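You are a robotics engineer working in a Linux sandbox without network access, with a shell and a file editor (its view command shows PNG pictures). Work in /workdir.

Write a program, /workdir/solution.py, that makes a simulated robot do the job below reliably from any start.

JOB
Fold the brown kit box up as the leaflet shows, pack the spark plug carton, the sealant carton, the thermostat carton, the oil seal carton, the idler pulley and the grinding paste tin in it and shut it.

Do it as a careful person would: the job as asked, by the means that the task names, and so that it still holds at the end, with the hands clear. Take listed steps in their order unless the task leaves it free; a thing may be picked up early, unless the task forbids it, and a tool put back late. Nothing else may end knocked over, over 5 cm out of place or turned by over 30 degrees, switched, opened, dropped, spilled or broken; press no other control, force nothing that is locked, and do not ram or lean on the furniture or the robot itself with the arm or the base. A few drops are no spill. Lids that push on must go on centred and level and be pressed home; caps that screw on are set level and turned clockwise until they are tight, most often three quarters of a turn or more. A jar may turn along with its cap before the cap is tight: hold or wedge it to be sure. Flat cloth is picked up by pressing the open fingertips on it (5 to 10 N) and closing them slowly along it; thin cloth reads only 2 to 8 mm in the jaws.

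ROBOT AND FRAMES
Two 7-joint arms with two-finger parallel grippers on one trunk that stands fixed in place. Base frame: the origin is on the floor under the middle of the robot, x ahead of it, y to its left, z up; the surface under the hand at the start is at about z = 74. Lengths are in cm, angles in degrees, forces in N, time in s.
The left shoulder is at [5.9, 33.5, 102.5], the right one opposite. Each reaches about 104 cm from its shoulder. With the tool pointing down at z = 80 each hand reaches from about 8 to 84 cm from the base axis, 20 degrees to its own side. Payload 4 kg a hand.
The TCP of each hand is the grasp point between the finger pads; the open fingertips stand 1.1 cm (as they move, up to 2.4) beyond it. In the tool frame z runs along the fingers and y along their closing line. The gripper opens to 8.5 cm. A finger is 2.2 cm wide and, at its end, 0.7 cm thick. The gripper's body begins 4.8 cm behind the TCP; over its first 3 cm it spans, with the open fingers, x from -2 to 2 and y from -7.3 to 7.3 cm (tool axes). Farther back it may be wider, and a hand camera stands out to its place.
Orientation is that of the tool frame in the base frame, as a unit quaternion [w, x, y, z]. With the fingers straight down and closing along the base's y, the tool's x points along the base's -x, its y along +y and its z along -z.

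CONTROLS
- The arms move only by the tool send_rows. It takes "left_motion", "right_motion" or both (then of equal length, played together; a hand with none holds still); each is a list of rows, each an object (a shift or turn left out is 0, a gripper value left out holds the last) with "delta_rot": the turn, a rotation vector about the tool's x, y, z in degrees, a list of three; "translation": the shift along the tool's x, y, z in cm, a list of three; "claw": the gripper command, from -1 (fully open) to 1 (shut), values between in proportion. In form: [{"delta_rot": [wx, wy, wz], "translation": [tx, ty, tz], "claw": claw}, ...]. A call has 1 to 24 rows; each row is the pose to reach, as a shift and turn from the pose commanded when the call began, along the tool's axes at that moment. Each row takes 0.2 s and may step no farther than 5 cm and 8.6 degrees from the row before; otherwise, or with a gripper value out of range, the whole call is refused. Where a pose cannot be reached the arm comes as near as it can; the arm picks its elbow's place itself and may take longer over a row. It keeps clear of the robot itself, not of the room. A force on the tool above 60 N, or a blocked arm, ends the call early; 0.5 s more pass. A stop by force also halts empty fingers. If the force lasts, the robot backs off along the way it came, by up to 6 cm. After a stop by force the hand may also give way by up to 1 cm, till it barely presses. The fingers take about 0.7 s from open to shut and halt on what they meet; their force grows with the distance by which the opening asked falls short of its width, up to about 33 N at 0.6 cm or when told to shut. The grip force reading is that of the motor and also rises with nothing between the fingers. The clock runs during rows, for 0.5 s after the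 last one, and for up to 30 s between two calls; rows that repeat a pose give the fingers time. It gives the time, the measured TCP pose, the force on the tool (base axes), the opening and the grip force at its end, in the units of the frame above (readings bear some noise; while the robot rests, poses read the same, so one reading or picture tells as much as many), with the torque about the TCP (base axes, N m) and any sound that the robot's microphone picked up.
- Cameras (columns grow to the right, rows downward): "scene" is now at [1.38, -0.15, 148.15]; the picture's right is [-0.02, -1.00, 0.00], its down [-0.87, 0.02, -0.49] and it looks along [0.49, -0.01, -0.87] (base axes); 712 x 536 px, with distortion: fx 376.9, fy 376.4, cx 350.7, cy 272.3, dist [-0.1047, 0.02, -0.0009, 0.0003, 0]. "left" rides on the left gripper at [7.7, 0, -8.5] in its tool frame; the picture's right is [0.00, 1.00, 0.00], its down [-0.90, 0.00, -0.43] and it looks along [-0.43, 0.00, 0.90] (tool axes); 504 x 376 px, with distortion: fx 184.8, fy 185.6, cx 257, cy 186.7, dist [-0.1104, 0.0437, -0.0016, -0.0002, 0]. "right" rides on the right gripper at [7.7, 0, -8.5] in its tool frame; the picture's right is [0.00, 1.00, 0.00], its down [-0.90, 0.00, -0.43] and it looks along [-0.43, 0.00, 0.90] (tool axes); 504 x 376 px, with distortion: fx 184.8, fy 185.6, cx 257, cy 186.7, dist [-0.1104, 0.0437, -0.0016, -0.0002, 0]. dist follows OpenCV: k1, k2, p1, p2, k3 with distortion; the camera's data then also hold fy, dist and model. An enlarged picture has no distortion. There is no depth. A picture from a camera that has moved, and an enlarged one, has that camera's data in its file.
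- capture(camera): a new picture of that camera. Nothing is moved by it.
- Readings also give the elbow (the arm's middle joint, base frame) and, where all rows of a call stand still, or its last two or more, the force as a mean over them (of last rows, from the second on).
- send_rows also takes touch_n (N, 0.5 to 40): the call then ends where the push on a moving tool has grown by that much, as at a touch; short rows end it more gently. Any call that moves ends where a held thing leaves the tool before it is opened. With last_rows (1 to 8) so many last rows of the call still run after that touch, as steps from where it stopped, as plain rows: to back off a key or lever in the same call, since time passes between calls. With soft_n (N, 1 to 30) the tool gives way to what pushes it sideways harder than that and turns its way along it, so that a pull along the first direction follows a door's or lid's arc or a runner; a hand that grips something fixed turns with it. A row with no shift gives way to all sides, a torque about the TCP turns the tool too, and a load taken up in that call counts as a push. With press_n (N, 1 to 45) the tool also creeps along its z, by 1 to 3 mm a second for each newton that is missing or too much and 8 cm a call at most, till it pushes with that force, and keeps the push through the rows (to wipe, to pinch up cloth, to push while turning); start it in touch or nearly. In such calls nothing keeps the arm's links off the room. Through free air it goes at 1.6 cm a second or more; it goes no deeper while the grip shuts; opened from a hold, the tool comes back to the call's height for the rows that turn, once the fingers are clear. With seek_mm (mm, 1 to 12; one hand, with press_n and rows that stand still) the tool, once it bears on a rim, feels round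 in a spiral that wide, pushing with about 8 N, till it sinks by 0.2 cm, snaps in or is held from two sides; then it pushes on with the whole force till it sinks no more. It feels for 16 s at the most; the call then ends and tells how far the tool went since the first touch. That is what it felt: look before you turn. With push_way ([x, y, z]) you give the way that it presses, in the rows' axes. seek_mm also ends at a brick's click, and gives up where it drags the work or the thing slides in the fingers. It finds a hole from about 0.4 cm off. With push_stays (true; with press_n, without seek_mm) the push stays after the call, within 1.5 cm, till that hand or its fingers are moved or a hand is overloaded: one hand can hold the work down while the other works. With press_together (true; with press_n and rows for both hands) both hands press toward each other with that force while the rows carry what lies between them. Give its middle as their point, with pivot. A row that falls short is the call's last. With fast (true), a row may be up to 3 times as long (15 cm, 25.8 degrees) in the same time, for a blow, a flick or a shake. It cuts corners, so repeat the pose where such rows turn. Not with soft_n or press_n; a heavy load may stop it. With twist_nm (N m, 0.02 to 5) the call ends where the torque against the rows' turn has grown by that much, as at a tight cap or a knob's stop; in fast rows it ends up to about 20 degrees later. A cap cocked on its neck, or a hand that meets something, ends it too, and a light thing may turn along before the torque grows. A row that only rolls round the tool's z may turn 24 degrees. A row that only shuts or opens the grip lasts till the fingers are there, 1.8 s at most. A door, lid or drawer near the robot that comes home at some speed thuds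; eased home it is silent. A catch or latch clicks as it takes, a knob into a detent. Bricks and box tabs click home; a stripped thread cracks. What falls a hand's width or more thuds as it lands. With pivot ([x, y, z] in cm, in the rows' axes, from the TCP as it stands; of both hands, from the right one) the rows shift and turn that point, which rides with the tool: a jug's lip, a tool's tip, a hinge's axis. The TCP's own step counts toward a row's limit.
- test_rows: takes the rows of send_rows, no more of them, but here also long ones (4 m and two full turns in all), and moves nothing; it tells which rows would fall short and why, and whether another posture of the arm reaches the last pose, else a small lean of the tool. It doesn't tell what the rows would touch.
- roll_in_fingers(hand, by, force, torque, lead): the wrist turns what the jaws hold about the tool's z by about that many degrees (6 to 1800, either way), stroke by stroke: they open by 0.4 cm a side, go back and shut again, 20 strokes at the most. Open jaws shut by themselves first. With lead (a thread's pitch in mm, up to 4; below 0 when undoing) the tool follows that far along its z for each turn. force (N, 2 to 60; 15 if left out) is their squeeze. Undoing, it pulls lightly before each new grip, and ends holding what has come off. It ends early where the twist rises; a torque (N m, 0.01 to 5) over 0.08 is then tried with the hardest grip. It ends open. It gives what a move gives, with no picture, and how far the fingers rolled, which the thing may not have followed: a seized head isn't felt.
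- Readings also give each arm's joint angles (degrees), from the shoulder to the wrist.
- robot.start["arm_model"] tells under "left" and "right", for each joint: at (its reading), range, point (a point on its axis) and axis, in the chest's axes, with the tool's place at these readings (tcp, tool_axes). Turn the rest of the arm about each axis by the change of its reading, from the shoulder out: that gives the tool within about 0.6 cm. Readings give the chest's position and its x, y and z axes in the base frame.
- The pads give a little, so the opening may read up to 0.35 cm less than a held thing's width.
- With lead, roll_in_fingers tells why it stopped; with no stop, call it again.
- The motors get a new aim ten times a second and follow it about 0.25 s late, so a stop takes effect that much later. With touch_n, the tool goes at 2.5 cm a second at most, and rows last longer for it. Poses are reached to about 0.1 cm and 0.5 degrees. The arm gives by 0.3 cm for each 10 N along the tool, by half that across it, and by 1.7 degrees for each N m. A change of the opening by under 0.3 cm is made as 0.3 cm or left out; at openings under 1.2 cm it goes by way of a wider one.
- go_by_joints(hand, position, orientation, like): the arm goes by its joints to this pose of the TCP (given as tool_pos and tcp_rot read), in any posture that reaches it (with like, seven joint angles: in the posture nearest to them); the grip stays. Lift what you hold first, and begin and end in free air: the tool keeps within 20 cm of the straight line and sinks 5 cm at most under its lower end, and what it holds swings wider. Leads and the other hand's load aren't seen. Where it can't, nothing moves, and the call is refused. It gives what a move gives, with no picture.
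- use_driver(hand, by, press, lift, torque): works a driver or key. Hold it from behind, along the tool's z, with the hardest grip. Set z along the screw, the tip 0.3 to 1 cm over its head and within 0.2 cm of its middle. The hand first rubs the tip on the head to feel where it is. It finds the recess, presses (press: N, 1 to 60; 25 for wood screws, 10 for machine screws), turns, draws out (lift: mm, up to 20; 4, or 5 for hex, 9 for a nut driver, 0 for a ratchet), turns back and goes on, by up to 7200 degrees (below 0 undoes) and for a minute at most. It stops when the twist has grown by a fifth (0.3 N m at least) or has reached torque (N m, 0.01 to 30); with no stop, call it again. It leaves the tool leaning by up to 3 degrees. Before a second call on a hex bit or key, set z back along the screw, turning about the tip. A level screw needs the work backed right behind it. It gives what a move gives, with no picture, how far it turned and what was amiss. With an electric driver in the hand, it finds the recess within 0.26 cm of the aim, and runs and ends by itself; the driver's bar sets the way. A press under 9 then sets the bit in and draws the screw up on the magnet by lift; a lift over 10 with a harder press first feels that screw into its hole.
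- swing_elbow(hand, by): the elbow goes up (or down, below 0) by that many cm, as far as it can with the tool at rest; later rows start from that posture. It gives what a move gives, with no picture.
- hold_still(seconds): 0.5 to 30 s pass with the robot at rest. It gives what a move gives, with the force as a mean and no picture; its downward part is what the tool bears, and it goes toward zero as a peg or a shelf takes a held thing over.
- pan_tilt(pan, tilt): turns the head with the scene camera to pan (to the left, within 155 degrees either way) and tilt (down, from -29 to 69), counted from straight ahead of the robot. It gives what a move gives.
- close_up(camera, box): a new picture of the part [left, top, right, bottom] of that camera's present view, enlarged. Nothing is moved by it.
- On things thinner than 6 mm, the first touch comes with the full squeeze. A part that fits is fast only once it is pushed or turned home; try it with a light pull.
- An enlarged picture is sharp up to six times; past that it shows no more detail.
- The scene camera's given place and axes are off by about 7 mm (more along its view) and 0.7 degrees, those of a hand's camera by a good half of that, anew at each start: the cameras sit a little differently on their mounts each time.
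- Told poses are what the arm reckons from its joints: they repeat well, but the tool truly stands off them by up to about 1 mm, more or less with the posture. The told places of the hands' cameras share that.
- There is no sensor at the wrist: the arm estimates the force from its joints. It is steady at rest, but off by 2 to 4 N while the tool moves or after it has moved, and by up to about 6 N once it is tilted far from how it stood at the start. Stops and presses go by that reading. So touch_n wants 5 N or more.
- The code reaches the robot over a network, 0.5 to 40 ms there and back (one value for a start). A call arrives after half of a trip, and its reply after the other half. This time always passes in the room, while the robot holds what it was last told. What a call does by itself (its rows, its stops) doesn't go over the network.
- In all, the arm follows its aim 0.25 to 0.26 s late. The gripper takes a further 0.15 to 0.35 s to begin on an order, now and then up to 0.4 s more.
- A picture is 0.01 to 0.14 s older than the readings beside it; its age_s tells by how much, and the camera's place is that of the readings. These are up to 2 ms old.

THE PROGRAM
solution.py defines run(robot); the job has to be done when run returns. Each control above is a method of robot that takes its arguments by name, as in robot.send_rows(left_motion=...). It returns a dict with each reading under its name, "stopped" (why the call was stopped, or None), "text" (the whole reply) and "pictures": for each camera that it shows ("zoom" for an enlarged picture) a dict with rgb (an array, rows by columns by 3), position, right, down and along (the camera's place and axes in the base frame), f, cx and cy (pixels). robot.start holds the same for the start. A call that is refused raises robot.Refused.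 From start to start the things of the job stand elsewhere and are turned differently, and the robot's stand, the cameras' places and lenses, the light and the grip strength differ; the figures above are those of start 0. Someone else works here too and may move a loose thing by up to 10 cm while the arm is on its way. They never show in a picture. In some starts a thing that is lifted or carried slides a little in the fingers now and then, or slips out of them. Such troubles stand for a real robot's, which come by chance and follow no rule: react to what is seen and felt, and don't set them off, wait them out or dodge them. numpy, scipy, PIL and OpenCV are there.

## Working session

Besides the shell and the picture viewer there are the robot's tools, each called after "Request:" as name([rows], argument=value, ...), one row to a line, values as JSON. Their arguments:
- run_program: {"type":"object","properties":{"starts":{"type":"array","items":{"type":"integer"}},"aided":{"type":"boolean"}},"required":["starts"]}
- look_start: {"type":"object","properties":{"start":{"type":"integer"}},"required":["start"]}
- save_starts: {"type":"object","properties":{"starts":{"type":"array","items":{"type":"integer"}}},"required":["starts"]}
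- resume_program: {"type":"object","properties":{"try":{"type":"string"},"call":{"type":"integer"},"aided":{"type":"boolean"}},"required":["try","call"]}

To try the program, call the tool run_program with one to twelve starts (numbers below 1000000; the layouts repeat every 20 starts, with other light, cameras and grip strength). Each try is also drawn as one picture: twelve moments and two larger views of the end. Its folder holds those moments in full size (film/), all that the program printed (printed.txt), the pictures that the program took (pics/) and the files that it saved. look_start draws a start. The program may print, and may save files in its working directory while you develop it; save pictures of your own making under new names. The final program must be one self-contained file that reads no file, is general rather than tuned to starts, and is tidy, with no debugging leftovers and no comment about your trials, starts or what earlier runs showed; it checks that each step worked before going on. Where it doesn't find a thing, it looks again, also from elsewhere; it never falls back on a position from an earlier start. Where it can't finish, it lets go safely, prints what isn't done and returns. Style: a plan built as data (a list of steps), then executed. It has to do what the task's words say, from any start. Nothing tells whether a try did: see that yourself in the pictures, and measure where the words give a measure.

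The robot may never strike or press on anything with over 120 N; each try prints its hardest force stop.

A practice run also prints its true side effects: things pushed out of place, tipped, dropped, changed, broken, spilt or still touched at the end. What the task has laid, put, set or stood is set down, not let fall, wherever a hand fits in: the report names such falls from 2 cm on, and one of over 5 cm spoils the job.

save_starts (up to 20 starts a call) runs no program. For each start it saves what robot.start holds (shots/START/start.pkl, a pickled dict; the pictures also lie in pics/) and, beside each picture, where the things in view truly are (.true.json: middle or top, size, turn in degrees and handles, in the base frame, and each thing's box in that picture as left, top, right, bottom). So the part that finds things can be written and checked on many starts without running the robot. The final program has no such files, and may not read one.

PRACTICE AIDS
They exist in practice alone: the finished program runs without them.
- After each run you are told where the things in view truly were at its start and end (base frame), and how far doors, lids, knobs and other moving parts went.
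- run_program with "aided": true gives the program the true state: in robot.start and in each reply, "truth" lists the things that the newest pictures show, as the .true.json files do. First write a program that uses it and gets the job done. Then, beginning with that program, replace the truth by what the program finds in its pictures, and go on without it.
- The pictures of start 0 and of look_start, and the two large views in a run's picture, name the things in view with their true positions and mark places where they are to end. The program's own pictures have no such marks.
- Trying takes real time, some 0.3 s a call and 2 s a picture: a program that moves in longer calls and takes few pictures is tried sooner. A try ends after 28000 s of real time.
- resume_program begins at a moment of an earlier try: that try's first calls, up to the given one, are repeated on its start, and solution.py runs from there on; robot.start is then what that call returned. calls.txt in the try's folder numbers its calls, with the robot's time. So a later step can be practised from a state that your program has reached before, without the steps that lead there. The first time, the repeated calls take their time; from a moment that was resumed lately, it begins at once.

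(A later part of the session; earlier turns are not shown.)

Request:
resume_program(try="067_start148", call=87, aided=true)

```text
start 148: the program ran to its end; ended at 435 s after 113 calls; force stops 0; side effects: none; picture: runs/074_start148/film.png
truly, at the start (base frame, cm): brown kit box middle [57.3, -7.8, 74.1], turned -12.0 degrees; spark plug carton middle [50.3, 32.0, 75.2], turned -80.0 degrees; brown kit box inside top [57.3, -7.6, 74.3], turned -12.0 degrees; sealant carton middle [82.1, 26.1, 75.1], turned 116.0 degrees; thermostat carton middle [42.3, -30.4, 75.4], turned -28.0 degrees; oil seal carton middle [47.0, -42.9, 74.9], turned 136.0 degrees; idler pulley middle [72.9, -37.5, 75.2], turned 147.0 degrees; grinding paste tin middle [60.2, 37.0, 75.2], turned -136.0 degrees; brown kit box left lid wing middle [49.8, 15.8, 74.1], turned to 0.0 degrees (shut 90.0, open 0.0); brown kit box lid middle [61.7, 12.9, 74.1], turned to 0.0 degrees (shut 90.0, open 0.0); brown kit box lid flap middle [63.8, 22.5, 74.1], turned to 0.0 degrees (shut 90.0, open 0.0); brown kit box left back ear middle [46.6, 5.5, 74.1], turned to 0.0 degrees (shut 90.0, open 0.0); brown kit box inner wall middle [53.8, -24.1, 74.1], turned to -0.0 degrees (shut 90.0, open 0.0); brown kit box wall top middle [54.4, -21.3, 74.1], turned to -0.0 degrees (shut 90.0, open 0.0); brown kit box front wall middle [55.0, -18.4, 74.1], turned to -0.0 degrees (shut 90.0, open 0.0); brown kit box left front ear middle [42.0, -15.5, 74.1], turned to -0.0 degrees (shut 90.0, open 0.0)
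truly, at the end (base frame, cm): brown kit box middle [55.1, -7.8, 74.1], turned -2.0 degrees; spark plug carton middle [50.0, 34.1, 75.2], turned -81.0 degrees; brown kit box inside top [55.1, -7.6, 74.3], turned -2.0 degrees; sealant carton middle [82.1, 26.1, 75.1], turned 116.0 degrees; thermostat carton middle [41.9, -32.1, 75.4], turned -28.0 degrees; oil seal carton middle [47.0, -42.9, 74.9], turned 136.0 degrees; idler pulley middle [72.9, -37.5, 75.2], turned 147.0 degrees; grinding paste tin middle [60.2, 37.0, 75.2], turned -136.0 degrees; brown kit box lid flap middle [56.0, 23.2, 74.2], turned to 0.4 degrees (shut 90.0, open 0.0); brown kit box wall top middle [54.9, -15.6, 79.5], turned to 83.2 degrees (shut 90.0, open 0.0); brown kit box front wall middle [54.9, -15.9, 76.8], turned to 89.5 degrees (shut 90.0, open 0.0); brown kit box lid middle [55.7, 13.4, 74.1], turned to -0.0 degrees (shut 90.0, open 0.0); brown kit box inner wall middle [54.9, -15.2, 76.9], turned to 96.0 degrees (shut 90.0, open 0.0); brown kit box left front ear middle [47.2, -15.4, 76.8], turned to 89.6 degrees (shut 90.0, open 0.0); brown kit box right front ear middle [62.6, -15.8, 76.8], turned to 89.6 degrees (shut 90.0, open 0.0); brown kit box right lid wing middle [67.9, 13.4, 74.2], turned to 0.7 degrees (shut 90.0, open 0.0)
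truly, parts that move: brown kit box left lid wing turns from 90 (shut) to 0 (open) degrees: 0 at the start, 0 to 0.9 on the way, 0.9 at the end; brown kit box lid turns from 90 (shut) to 0 (open) degrees: 0 at the start, -0.1 to 0.1 on the way, -0 at the end; brown kit box lid flap turns from 90 (shut) to 0 (open) degrees: 0 at the start, 0 to 0.4 on the way, 0.4 at the end; brown kit box left back ear turns from 90 (shut) to 0 (open) degrees: 0 at the start, -77.6 to 160.9 on the way, 88.3 at the end; brown kit box inner wall turns from 90 (shut) to 0 (open) degrees: -0 at the start, -0 to 133.9 on the way, 96 at the end; brown kit box wall top turns from 90 (shut) to 0 (open) degrees: -0 at the start, -0 to 83.2 on the way, 83.2 at the end; brown kit box front wall turns from 90 (shut) to 0 (open) degrees: -0 at the start, -0.1 to 90.5 on the way, 89.5 at the end; brown kit box left front ear turns from 90 (shut) to 0 (open) degrees: -0 at the start, -77.6 to 159.5 on the way, 89.6 at the end
roll the front wall over the ears: injected stop
roll the front wall over the ears: injected stop
roll the front wall over the ears: injected stop
```

```bash
cd /workdir; cut -c1-190 $(ls -d runs/* | tail -1)/log.txt | grep -v "^    part"
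```

```text
#14 roll the front wall over the ears call 87 t=196
    88 200s nw=88 nbe=89 fw=87 fbe=88 |l tip[-0.1  3.5  9. ] F[-1.  1.  1.] w0.00 |r tip[ -0.  -20.7   9. ] F[ 2. -1.  0.] w0.00 
    look 1 agree 0.90 moved [-0.09 -0.27  0.  ] err [-0.11 -0.31  0.06]
    90 204s nw=88 nbe=89 fw=87 fbe=88 |l tip[0.  3.5 1.5] F[-1.  1.  3.] w0.00 |r tip[ -0.1 -20.8   1.5] F[ 1. -0.  2.] w0.00 
    91 205s nw=88 nbe=89 fw=87 fbe=88 |l tip[0.1 3.5 0.6] F[-6.  7. 27.] w0.00 
    92 209s wt=17 iw=41 nw=88 nbe=89 fw=87 fbe=88 |r tip[  0.  -17.    4.5] F[  0. -12.   9.] w0.00 
    93 211s FW=3 wt=17 iw=56 nw=88 nbe=89 fw=87 fbe=88 |r tip[ -0.  -16.3   3.3] F[ 2. -5.  2.] w0.00 
    94 215s wt=7 iw=81 nfe=88 nbe=89 ffe=88 fbe=88 |r tip[ -0.1 -13.9   3.3] F[2. 2. 0.] w0.31 
    95 218s FW=79 wt=3 iw=26 nw=88 nfe=89 nbe=89 fbe=88 |r tip[-0.1 -8.1  9. ] F[ 2. -3. -5.] w0.31 
    96 222s FW=39 wt=6 iw=56 nw=88 nbe=89 ffe=88 fbe=88 |r tip[  4.4 -15.8   5.6] F[-0. -1.  2.] w4.99 
!! roll the front wall over the ears: injected stop
    97 224s FW=38 wt=6 iw=56 nw=88 nbe=89 ffe=88 fbe=88 |l tip[ 0.1  3.4 10.4] F[-2.  1. -0.] w0.00 
    98 225s FW=38 wt=6 iw=56 nw=88 nbe=89 ffe=88 fbe=88 |r tip[  4.5 -16.   12. ] F[1. 1. 0.] w6.48 
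    99 230s FW=38 wt=6 iw=56 nfe=88 ffe=88 |l tip[ 0.  33.9 12.6] F[-0. -1.  0.] w0.00 |r tip[  0.1 -22.9  14.7] F[ 2.  0. -0.] w6.48 
    100 232s FW=38 wt=6 iw=56 nfe=88 |l tip[-28.6  52.9  18.1] F[-0.  0.  1.] w0.00 |r tip[-22.4 -39.   18.1] F[1. 0. 0.] w0.00 
    look 3 agree 0.98 moved [ 0.07 -0.03 -0.04] err [-0.14 -0.24  0.02]
    103 243s FW=38 wt=6 iw=56 nw=88 nfe=88 nbe=89 fw=87 ffe=88 |r tip[-11.5 -22.3  10.3] F[ 1. -1.  1.] w8.47 
    105 245s FW=38 wt=6 iw=56 nw=88 nfe=88 nbe=89 fw=87 ffe=88 |r tip[-11.3 -22.5   4.9] F[2. 1. 2.] w7.99 
    106 247s FW=38 wt=6 iw=56 nw=88 nfe=88 nbe=89 fw=87 ffe=88 |r tip[-11.2 -22.5   1.7] F[1. 1. 3.] w7.99 
    107 249s FW=38 wt=6 iw=56 nw=88 nfe=88 nbe=89 fw=87 ffe=88 |r tip[-11.2 -22.5   1. ] F[2. 1. 2.] w5.40 
    108 251s FW=38 wt=6 iw=56 nw=88 nfe=88 nbe=89 fw=87 ffe=88 |r tip[-11.4 -24.2   5.5] F[1. 0. 1.] w5.40 
      held 108 [ 0.1 -0.  -0.4] yaw 0 tilt 0 w5.40 [1. 0. 1.]
    109 253s FW=38 wt=6 iw=56 nw=88 nfe=88 nbe=89 fw=87 ffe=88 |r tip[-11.4 -24.2   1. ] F[ 1. -1.  2.] w5.40 
      held 109 [ 0.1 -0.  -0.4] yaw 0 tilt 0 w5.40 [ 1. -1.  2.]
    110 255s FW=38 wt=6 iw=56 nw=88 nfe=88 nbe=89 fw=87 ffe=88 |r tip[-11.3 -24.2   6.4] F[3. 0. 0.] w6.79 
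      held 110 [0.1 0.1 5. ] yaw 0 tilt 0 w6.79 [ 2. -0.  0.]
    111 256s FW=38 wt=6 iw=56 nw=88 nfe=88 nbe=89 fw=87 ffe=88 |r tip[-11.4 -24.3  10.4] F[ 2.  0. -0.] w8.50 
    113 258s FW=38 wt=6 iw=56 nw=88 nfe=88 nbe=89 fw=87 ffe=88 |r tip[  0.  -22.9  15.2] F[ 0. -0.  1.] w8.50 
    114 260s FW=38 wt=6 iw=56 nw=88 nfe=88 nbe=89 ffe=88 |r tip[-10.8  -0.1   8.9] F[ 0. -1. -1.] w3.48 
    look 6 agree 0.98 moved [-0.03  0.   -0.08] err [-0.17 -0.24 -0.06]
    MOVED thermostat carton [42.3, -30.4, 75.4] [41.9, -32.1, 75.4]
    116 264s FW=38 wt=6 iw=56 nw=90 nfe=88 nbe=89 ffe=88 |r tip[-10.6   0.1   2.6] F[1. 1. 1.] w0.29 
    117 265s FW=38 wt=6 iw=56 nw=90 nfe=88 nbe=89 ffe=88 |r tip[-10.6   0.5   2.6] F[2. 1. 1.] w0.29 
    118 267s FW=38 wt=6 iw=56 nw=90 nfe=88 nbe=89 ffe=88 |r tip[-10.6   0.    9.1] F[ 2.  1. -1.] w3.48 
    119 269s FW=38 wt=6 iw=56 nw=90 nfe=88 fw=87 ffe=88 fbe=88 |r tip[  0.  -23.   14.1] F[ 0.  1. -0.] w3.48 
    look 7 agree 0.98 moved [-0.07 -0.04 -0.18] err [-0.17 -0.24  0.15]
    121 275s FW=38 wt=6 iw=56 nw=90 nbe=89 ffe=88 fbe=88 |l tip[-0.   3.5  9. ] F[-0.  1.  1.] w0.00 |r tip[  4.6 -15.6   9. ] F[ 0. -2.  0.] w4.99 
    look 8 agree 0.99 moved [-0.   -0.01 -0.03] err [-0.17 -0.25  0.12]
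    123 278s FW=38 wt=6 iw=56 nw=90 nbe=89 ffe=88 fbe=88 |l tip[0.  3.5 1.5] F[-0.  0.  2.] w0.00 |r tip[  4.5 -15.7   5.6] F[ 1. -2.  3.] w4.99 
    124 279s FW=38 wt=6 iw=56 nw=90 nbe=89 ffe=88 fbe=88 |l tip[0.1 3.5 0.6] F[-6.  7. 28.] w0.00 
    125 282s FW=82 wt=6 iw=63 nw=90 nbe=89 ffe=89 fbe=88 |r tip[ 4.5 -7.6  6. ] F[ 2. -3.  2.] w3.29 
!! roll the front wall over the ears: injected stop
    126 284s FW=66 wt=7 iw=66 nfe=88 nbe=89 fw=87 ffe=88 fbe=88 |l tip[ 0.   3.4 10.4] F[-2.  1.  0.] w0.00 
    127 285s FW=42 wt=6 iw=63 nw=90 nbe=89 fw=87 ffe=87 fbe=87 |r tip[ 4.5 -7.5 12. ] F[-0. -2.  0.] w4.73 
    128 290s FW=42 wt=6 iw=63 nfe=88 |l tip[-0.1 34.  12.6] F[-1.  0. -0.] w0.00 |r tip[  0.1 -22.9  14.2] F[1. 1. 1.] w4.73 
    129 293s FW=42 wt=6 iw=63 nfe=88 |l tip[-28.   52.4  17.9] F[-1. -0.  1.] w0.00 |r tip[-22.8 -39.3  18. ] F[ 2. -0.  2.] w0.00 
    look 10 agree 0.96 moved [0.25 1.56 1.75] err [-0.13 -0.29  0.41]
    132 304s wt=6 iw=63 nw=90 nfe=88 nbe=89 fw=87 ffe=87 fbe=87 |l tip[-26.5  51.8  18. ] F[-1. -1.  0.] w0.00 |r tip[-0.1  0.  21.9] F[0. 1. 0.] w8.50 
    134 308s nbe=89 fbe=87 |l tip[-0.2 35.  22.2] F[-1. -0.  1.] w8.50 |r tip[-24.3 -40.   18. ] F[2. 1. 0.] w0.00 
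    136 311s FW=42 wt=6 iw=63 nw=90 nfe=88 fw=87 ffe=87 |l tip[-26.5  51.8  18.1] F[-2.  0.  1.] w0.00 |r tip[  0.  -30.1  21.9] F[1. 0. 1.] w8.50 
    138 314s FW=42 wt=6 iw=63 |l tip[-6.3 37.9 10.3] F[-2.  1.  0.] w8.50 
    140 316s FW=42 wt=6 iw=63 |l tip[-5.9 38.4  4.7] F[-1.  1.  2.] w7.25 
    141 318s FW=42 wt=6 iw=63 |l tip[-6.  38.3  1.5] F[-1.  0.  3.] w7.25 
    142 320s FW=42 wt=6 iw=63 |l tip[-5.9 38.3  0.9] F[-1.  0.  2.] w4.61 
    143 322s FW=42 wt=6 iw=63 |l tip[-6.2 40.3  5.3] F[-1.  0.  1.] w4.61 
      held 143 [ 0.  -0.1 -0.4] yaw -1 tilt 0 w4.61 [-1.  0.  1.]
    144 324s FW=42 wt=6 iw=63 |l tip[-6.2 40.4  0.9] F[-2.  0.  1.] w4.61 
      held 144 [ 0.1 -0.  -0.3] yaw -1 tilt 0 w4.61 [-2.  0.  1.]
    145 326s FW=42 wt=6 iw=63 |l tip[-6.2 40.4  6.1] F[-1.  0.  0.] w6.05 
      held 145 [0.1 0.  4.9] yaw -1 tilt 0 w6.05 [-1.  0.  0.]
    146 328s FW=42 wt=6 iw=63 ffe=87 |l tip[-6.2 40.3 10.5] F[-2.  0. -0.] w8.50 
    148 330s FW=42 wt=6 iw=63 |l tip[-0.  34.  15.3] F[-2.  1.  0.] w8.50 
    149 332s FW=42 wt=6 iw=63 nw=90 nfe=88 nbe=89 |r tip[-10.7   0.    9. ] F[ 1. -0.  1.] w3.48 
    look 16 agree 0.97 moved [-0.03 -0.01 -0.07] err [-0.16 -0.3   0.27]
    MOVED spark plug carton [50.3, 32.0, 75.2] [50.0, 34.1, 75.2]
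    151 335s FW=42 wt=6 iw=63 nw=90 nfe=88 nbe=89 |r tip[-10.6  -0.    2.6] F[ 2. -1. -0.] w0.31 
    152 336s FW=42 wt=6 iw=63 nw=90 nfe=88 nbe=89 |r tip[-10.7  -1.3   2.6] F[1. 1. 0.] w0.29 
    153 339s FW=42 wt=6 iw=63 nw=90 nfe=88 nbe=89 |r tip[-10.6  -0.    9. ] F[2. 0. 0.] w3.48 
    154 341s FW=42 wt=6 iw=63 nfe=88 ffe=87 |r tip[  0.1 -23.   14.1] F[-0.  0. -0.] w3.48 
    look 17 agree 0.97 moved [-0.08 -0.05  0.06] err [-0.08 -0.25 -0.01]
    156 346s FW=42 wt=6 iw=63 nw=90 nbe=89 ffe=87 fbe=87 |l tip[-0.1  3.6  9.1] F[-2.  1.  2.] w0.00 |r tip[  4.5 -15.6   9. ] F[ 1. -2.  2.] w4.99 
    look 18 agree 0.99 moved [ 0.   -0.01 -0.02] err [-0.08 -0.27 -0.06]
    158 349s FW=42 wt=6 iw=63 nw=90 nbe=89 ffe=87 fbe=87 |l tip[0.  3.5 1.4] F[-1.  1.  2.] w0.00 |r tip[  4.5 -15.7   5.6] F[ 2. -2.  2.] w4.99 
    159 350s FW=42 wt=6 iw=63 nw=90 nbe=89 ffe=87 fbe=87 |l tip[0.1 3.4 0.6] F[-7.  8. 28.] w0.00 
    160 352s FW=84 wt=6 iw=63 nw=90 nbe=89 ffe=89 fbe=87 |r tip[ 4.5 -7.5  6. ] F[ 2. -4.  2.] w3.24 
    161 355s FW=90 wt=22 iw=134 nbe=89 fw=89 ffe=90 fbe=87 |r tip[ 4.6 -6.9  2.3] F[ 1.  2. 11.] w2.21 
    162 357s FW=90 wt=24 iw=133 nw=90 nfe=90 nbe=89 fw=89 ffe=90 |l tip[-6.4  3.9  8. ] F[-1.  2.  2.] w0.00 
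    163 361s FW=90 wt=37 iw=124 nw=90 nfe=90 fw=89 ffe=90 fbe=87 |l tip[-6.5 -8.6  6.2] F[-7.  6. 39.] w0.00 
!! roll the front wall over the ears: injected stop
    164 362s FW=90 wt=32 iw=128 nw=90 nfe=90 fw=89 ffe=90 fbe=87 |l tip[-6.4 -8.1  9.2] F[-1.  1.  1.] w0.00 stopped in row 5 (right hand): the held thing left the tool; the commanded pose i
    165 364s FW=90 wt=31 iw=129 nw=90 nfe=90 fw=89 ffe=90 fbe=87 |l tip[-6.6 -8.6 12. ] F[-2.  1.  0.] w0.00 |r tip[ 4.6 -7.4  1.7] F[2. 1. 0.] w2.23 
    166 366s FW=83 wt=21 iw=109 nw=90 nfe=89 fw=89 ffe=89 fbe=87 |r tip[ 4.6 -7.4 12. ] F[ 1.  0. -1.] w3.79 
    167 369s FW=51 wt=16 iw=76 nfe=88 ffe=88 |l tip[-0.1 34.1 14. ] F[-2. -1. -0.] w0.00 |r tip[ -0.  -23.   14.1] F[ 1.  1. -0.] w3.67 
    168 372s FW=51 wt=16 iw=76 nfe=88 |l tip[-27.7  52.6  18. ] F[-0.  0.  1.] w0.00 |r tip[-22.8 -39.3  18. ] F[2. 1. 0.] w0.00 
    look 20 agree 0.99 moved [ 0.39 -0.06 -5.02] err [-0.19 -0.23  0.04]
    171 383s FW=51 wt=16 iw=76 nw=90 nfe=88 nbe=88 fw=89 ffe=88 |l tip[-32.5  50.   18. ] F[-1.  1.  1.] w0.00 |r tip[-0.1 -0.  22. ] F[1. 0. 0.] w8.50 
    173 387s nbe=88 fbe=87 |l tip[-0.1 35.  22.1] F[-1. -0.  0.] w8.50 |r tip[-19.7 -41.   18. ] F[2. 0. 0.] w0.00 
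    175 391s FW=51 wt=16 iw=76 nw=90 nfe=88 fw=89 ffe=88 |l tip[-32.5  50.1  18.1] F[-1. -0.  0.] w0.00 |r tip[  0. -30.  22.] F[2. 0. 0.] w8.50 
    177 394s FW=51 wt=16 iw=76 nw=90 nfe=88 nbe=88 ffe=88 |r tip[-10.8  -0.1   9. ] F[ 3. -1.  0.] w3.53 
    look 24 agree 0.99 moved [-0.01 -0.01 -0.  ] err [-0.2  -0.24  0.05]
    179 397s FW=51 wt=16 iw=76 nw=90 nfe=88 nbe=88 ffe=88 |r tip[-10.6   0.    2.6] F[2. 1. 2.] w0.29 
    180 399s FW=51 wt=16 iw=76 nw=90 nfe=88 nbe=88 ffe=88 |r tip[-10.9  -0.8   2.6] F[2. 0. 3.] w0.29 
    181 401s FW=51 wt=16 iw=76 nw=90 nfe=88 nbe=88 ffe=88 |r tip[-10.6   0.1   9. ] F[ 1. -1.  0.] w3.48 
    182 403s FW=51 wt=16 iw=76 nw=90 nfe=88 nbe=88 fw=88 ffe=88 |r tip[  0.1 -23.   14. ] F[2. 1. 1.] w3.48 
    look 25 agree 0.98 moved [-0.07  0.03 -0.06] err [-0.17 -0.27 -0.17]
    184 408s FW=51 wt=16 iw=76 nw=90 nbe=88 ffe=88 fbe=87 |l tip[-0.1  3.4  9. ] F[-0.  1.  2.] w0.00 |r tip[  4.5 -15.6   9. ] F[-0. -2.  1.] w4.99 
    look 26 agree 0.99 moved [ 0.01 -0.01 -0.02] err [-0.17 -0.28 -0.18]
    186 412s FW=51 wt=16 iw=76 nw=90 nbe=88 ffe=88 fbe=87 |l tip[-0.   3.6  1.5] F[-1.  0.  3.] w0.00 |r tip[  4.5 -15.7   5.6] F[ 1. -3.  2.] w4.99 
    187 413s FW=51 wt=16 iw=76 nw=90 nbe=88 ffe=88 fbe=87 |l tip[0.1 3.6 0.6] F[-6.  7. 28.] w0.00 
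    188 415s FW=84 wt=16 iw=76 nw=90 nbe=88 ffe=89 fbe=87 |r tip[ 4.5 -7.6  6. ] F[-0. -2.  3.] w3.19 
    189 418s FW=90 wt=28 iw=131 nbe=88 fw=89 ffe=90 fbe=87 |r tip[ 4.5 -7.   1.8] F[1. 3. 5.] w2.11 
    190 419s FW=90 wt=29 iw=131 nw=90 nfe=90 nbe=88 fw=89 ffe=90 |l tip[-6.5  4.1  8. ] F[-0.  1.  2.] w0.00 
    191 421s FW=90 wt=36 iw=126 nw=90 nfe=90 fw=89 ffe=90 fbe=87 |l tip[-6.6 -8.6  6.2] F[-9.  8. 39.] w0.00 
    192 424s FW=90 wt=59 iw=121 nw=90 nfe=90 nbe=88 fw=90 ffe=90 |r tip[ 4.6 -8.   1.6] F[ 5. -1.  3.] w0.96 
    193 425s FW=89 wt=73 iw=100 nw=90 nfe=90 nbe=88 fw=90 ffe=90 |r tip[ 4.5 -7.9  1.6] F[ 4. -3.  2.] w1.68 
    194 427s FW=90 wt=71 iw=109 nw=90 nfe=90 nbe=88 fw=90 ffe=90 |r tip[ 4.5 -8.   1.6] F[ 5. -2.  3.] w0.96 
    195 428s FW=90 wt=83 iw=96 nw=90 nfe=90 nbe=88 fw=89 ffe=90 |r tip[ 4.5 -7.8  1.6] F[ 3. -4.  2.] w1.56 heard: click, click 
    196 430s FW=90 wt=83 iw=96 nw=90 nfe=90 nbe=88 fw=89 ffe=90 |l tip[-6.5  3.9  9. ] F[-1.  0.  0.] w0.00 
    197 431s FW=90 wt=83 iw=96 nw=90 nfe=90 nbe=88 fw=89 ffe=90 |r tip[ 4.5 -6.4  8.1] F[ 1. -1. -1.] w4.08 
    198 435s FW=90 wt=83 iw=96 nfe=90 ffe=90 |l tip[ 0.2 33.8 13.9] F[-3.  0.  1.] w0.00 |r tip[ -0.1 -23.1  14.2] F[2. 1. 0.] w4.08 
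    look 27 agree 0.98 moved [ 0.02 -0.04  1.52] err [-0.15 -0.22  0.3 ]
    hinge 27 front wall true 89.5 seen 90.5 | FW=90 wt=83 iw=96 nfe=90 ffe=90
    joint margin (18, 'r7') force 40.39
END 434.6 FW=90 wt=83 iw=96 nfe=90 ffe=90
```

```bash
cd /workdir; ls; ls dev; wc -l src/*.py; ls runs | tail -20
```

```text
__pycache__
dev
pics
runs
shots
solution.py
src
start0
arm_const.py
cond.py
dry.py
e1.py
e10.py
e11.py
e12.py
e13.py
e14.py
e15.py
e16.py
e17.py
e2.py
e3.py
e4.py
e5.py
e6.py
e7.py
e8.py
e9.py
ed.py
fake.py
final_066.py
home.py
job0.py
job1.py
lib.py
log.sh
mk.py
mk.sh
off.py
pack.py
pack2.py
pack3.py
show.py
t1.py
t10.py
t2.py
t3.py
t4.py
t5.py
t5s.py
t6.py
t7.py
t8.py
t9.py
tops.py
tv.py
tv2.py
tv3.py
wrap.py
x_drop.py
x_latch.py
  164 src/a_base.py
  359 src/b_eyes.py
  212 src/c_arms.py
  136 src/d_work.py
  161 src/e_ready.py
  239 src/f_fold.py
  202 src/g_pack.py
   76 src/h_run.py
 1549 total
065_start136
065_start137
065_start138
065_start139
066_start154
066_start159
067_start140
067_start141
067_start142
067_start143
067_start144
067_start145
067_start146
067_start147
067_start148
067_start149
067_start150
067_start151
073_start145
074_start148
```

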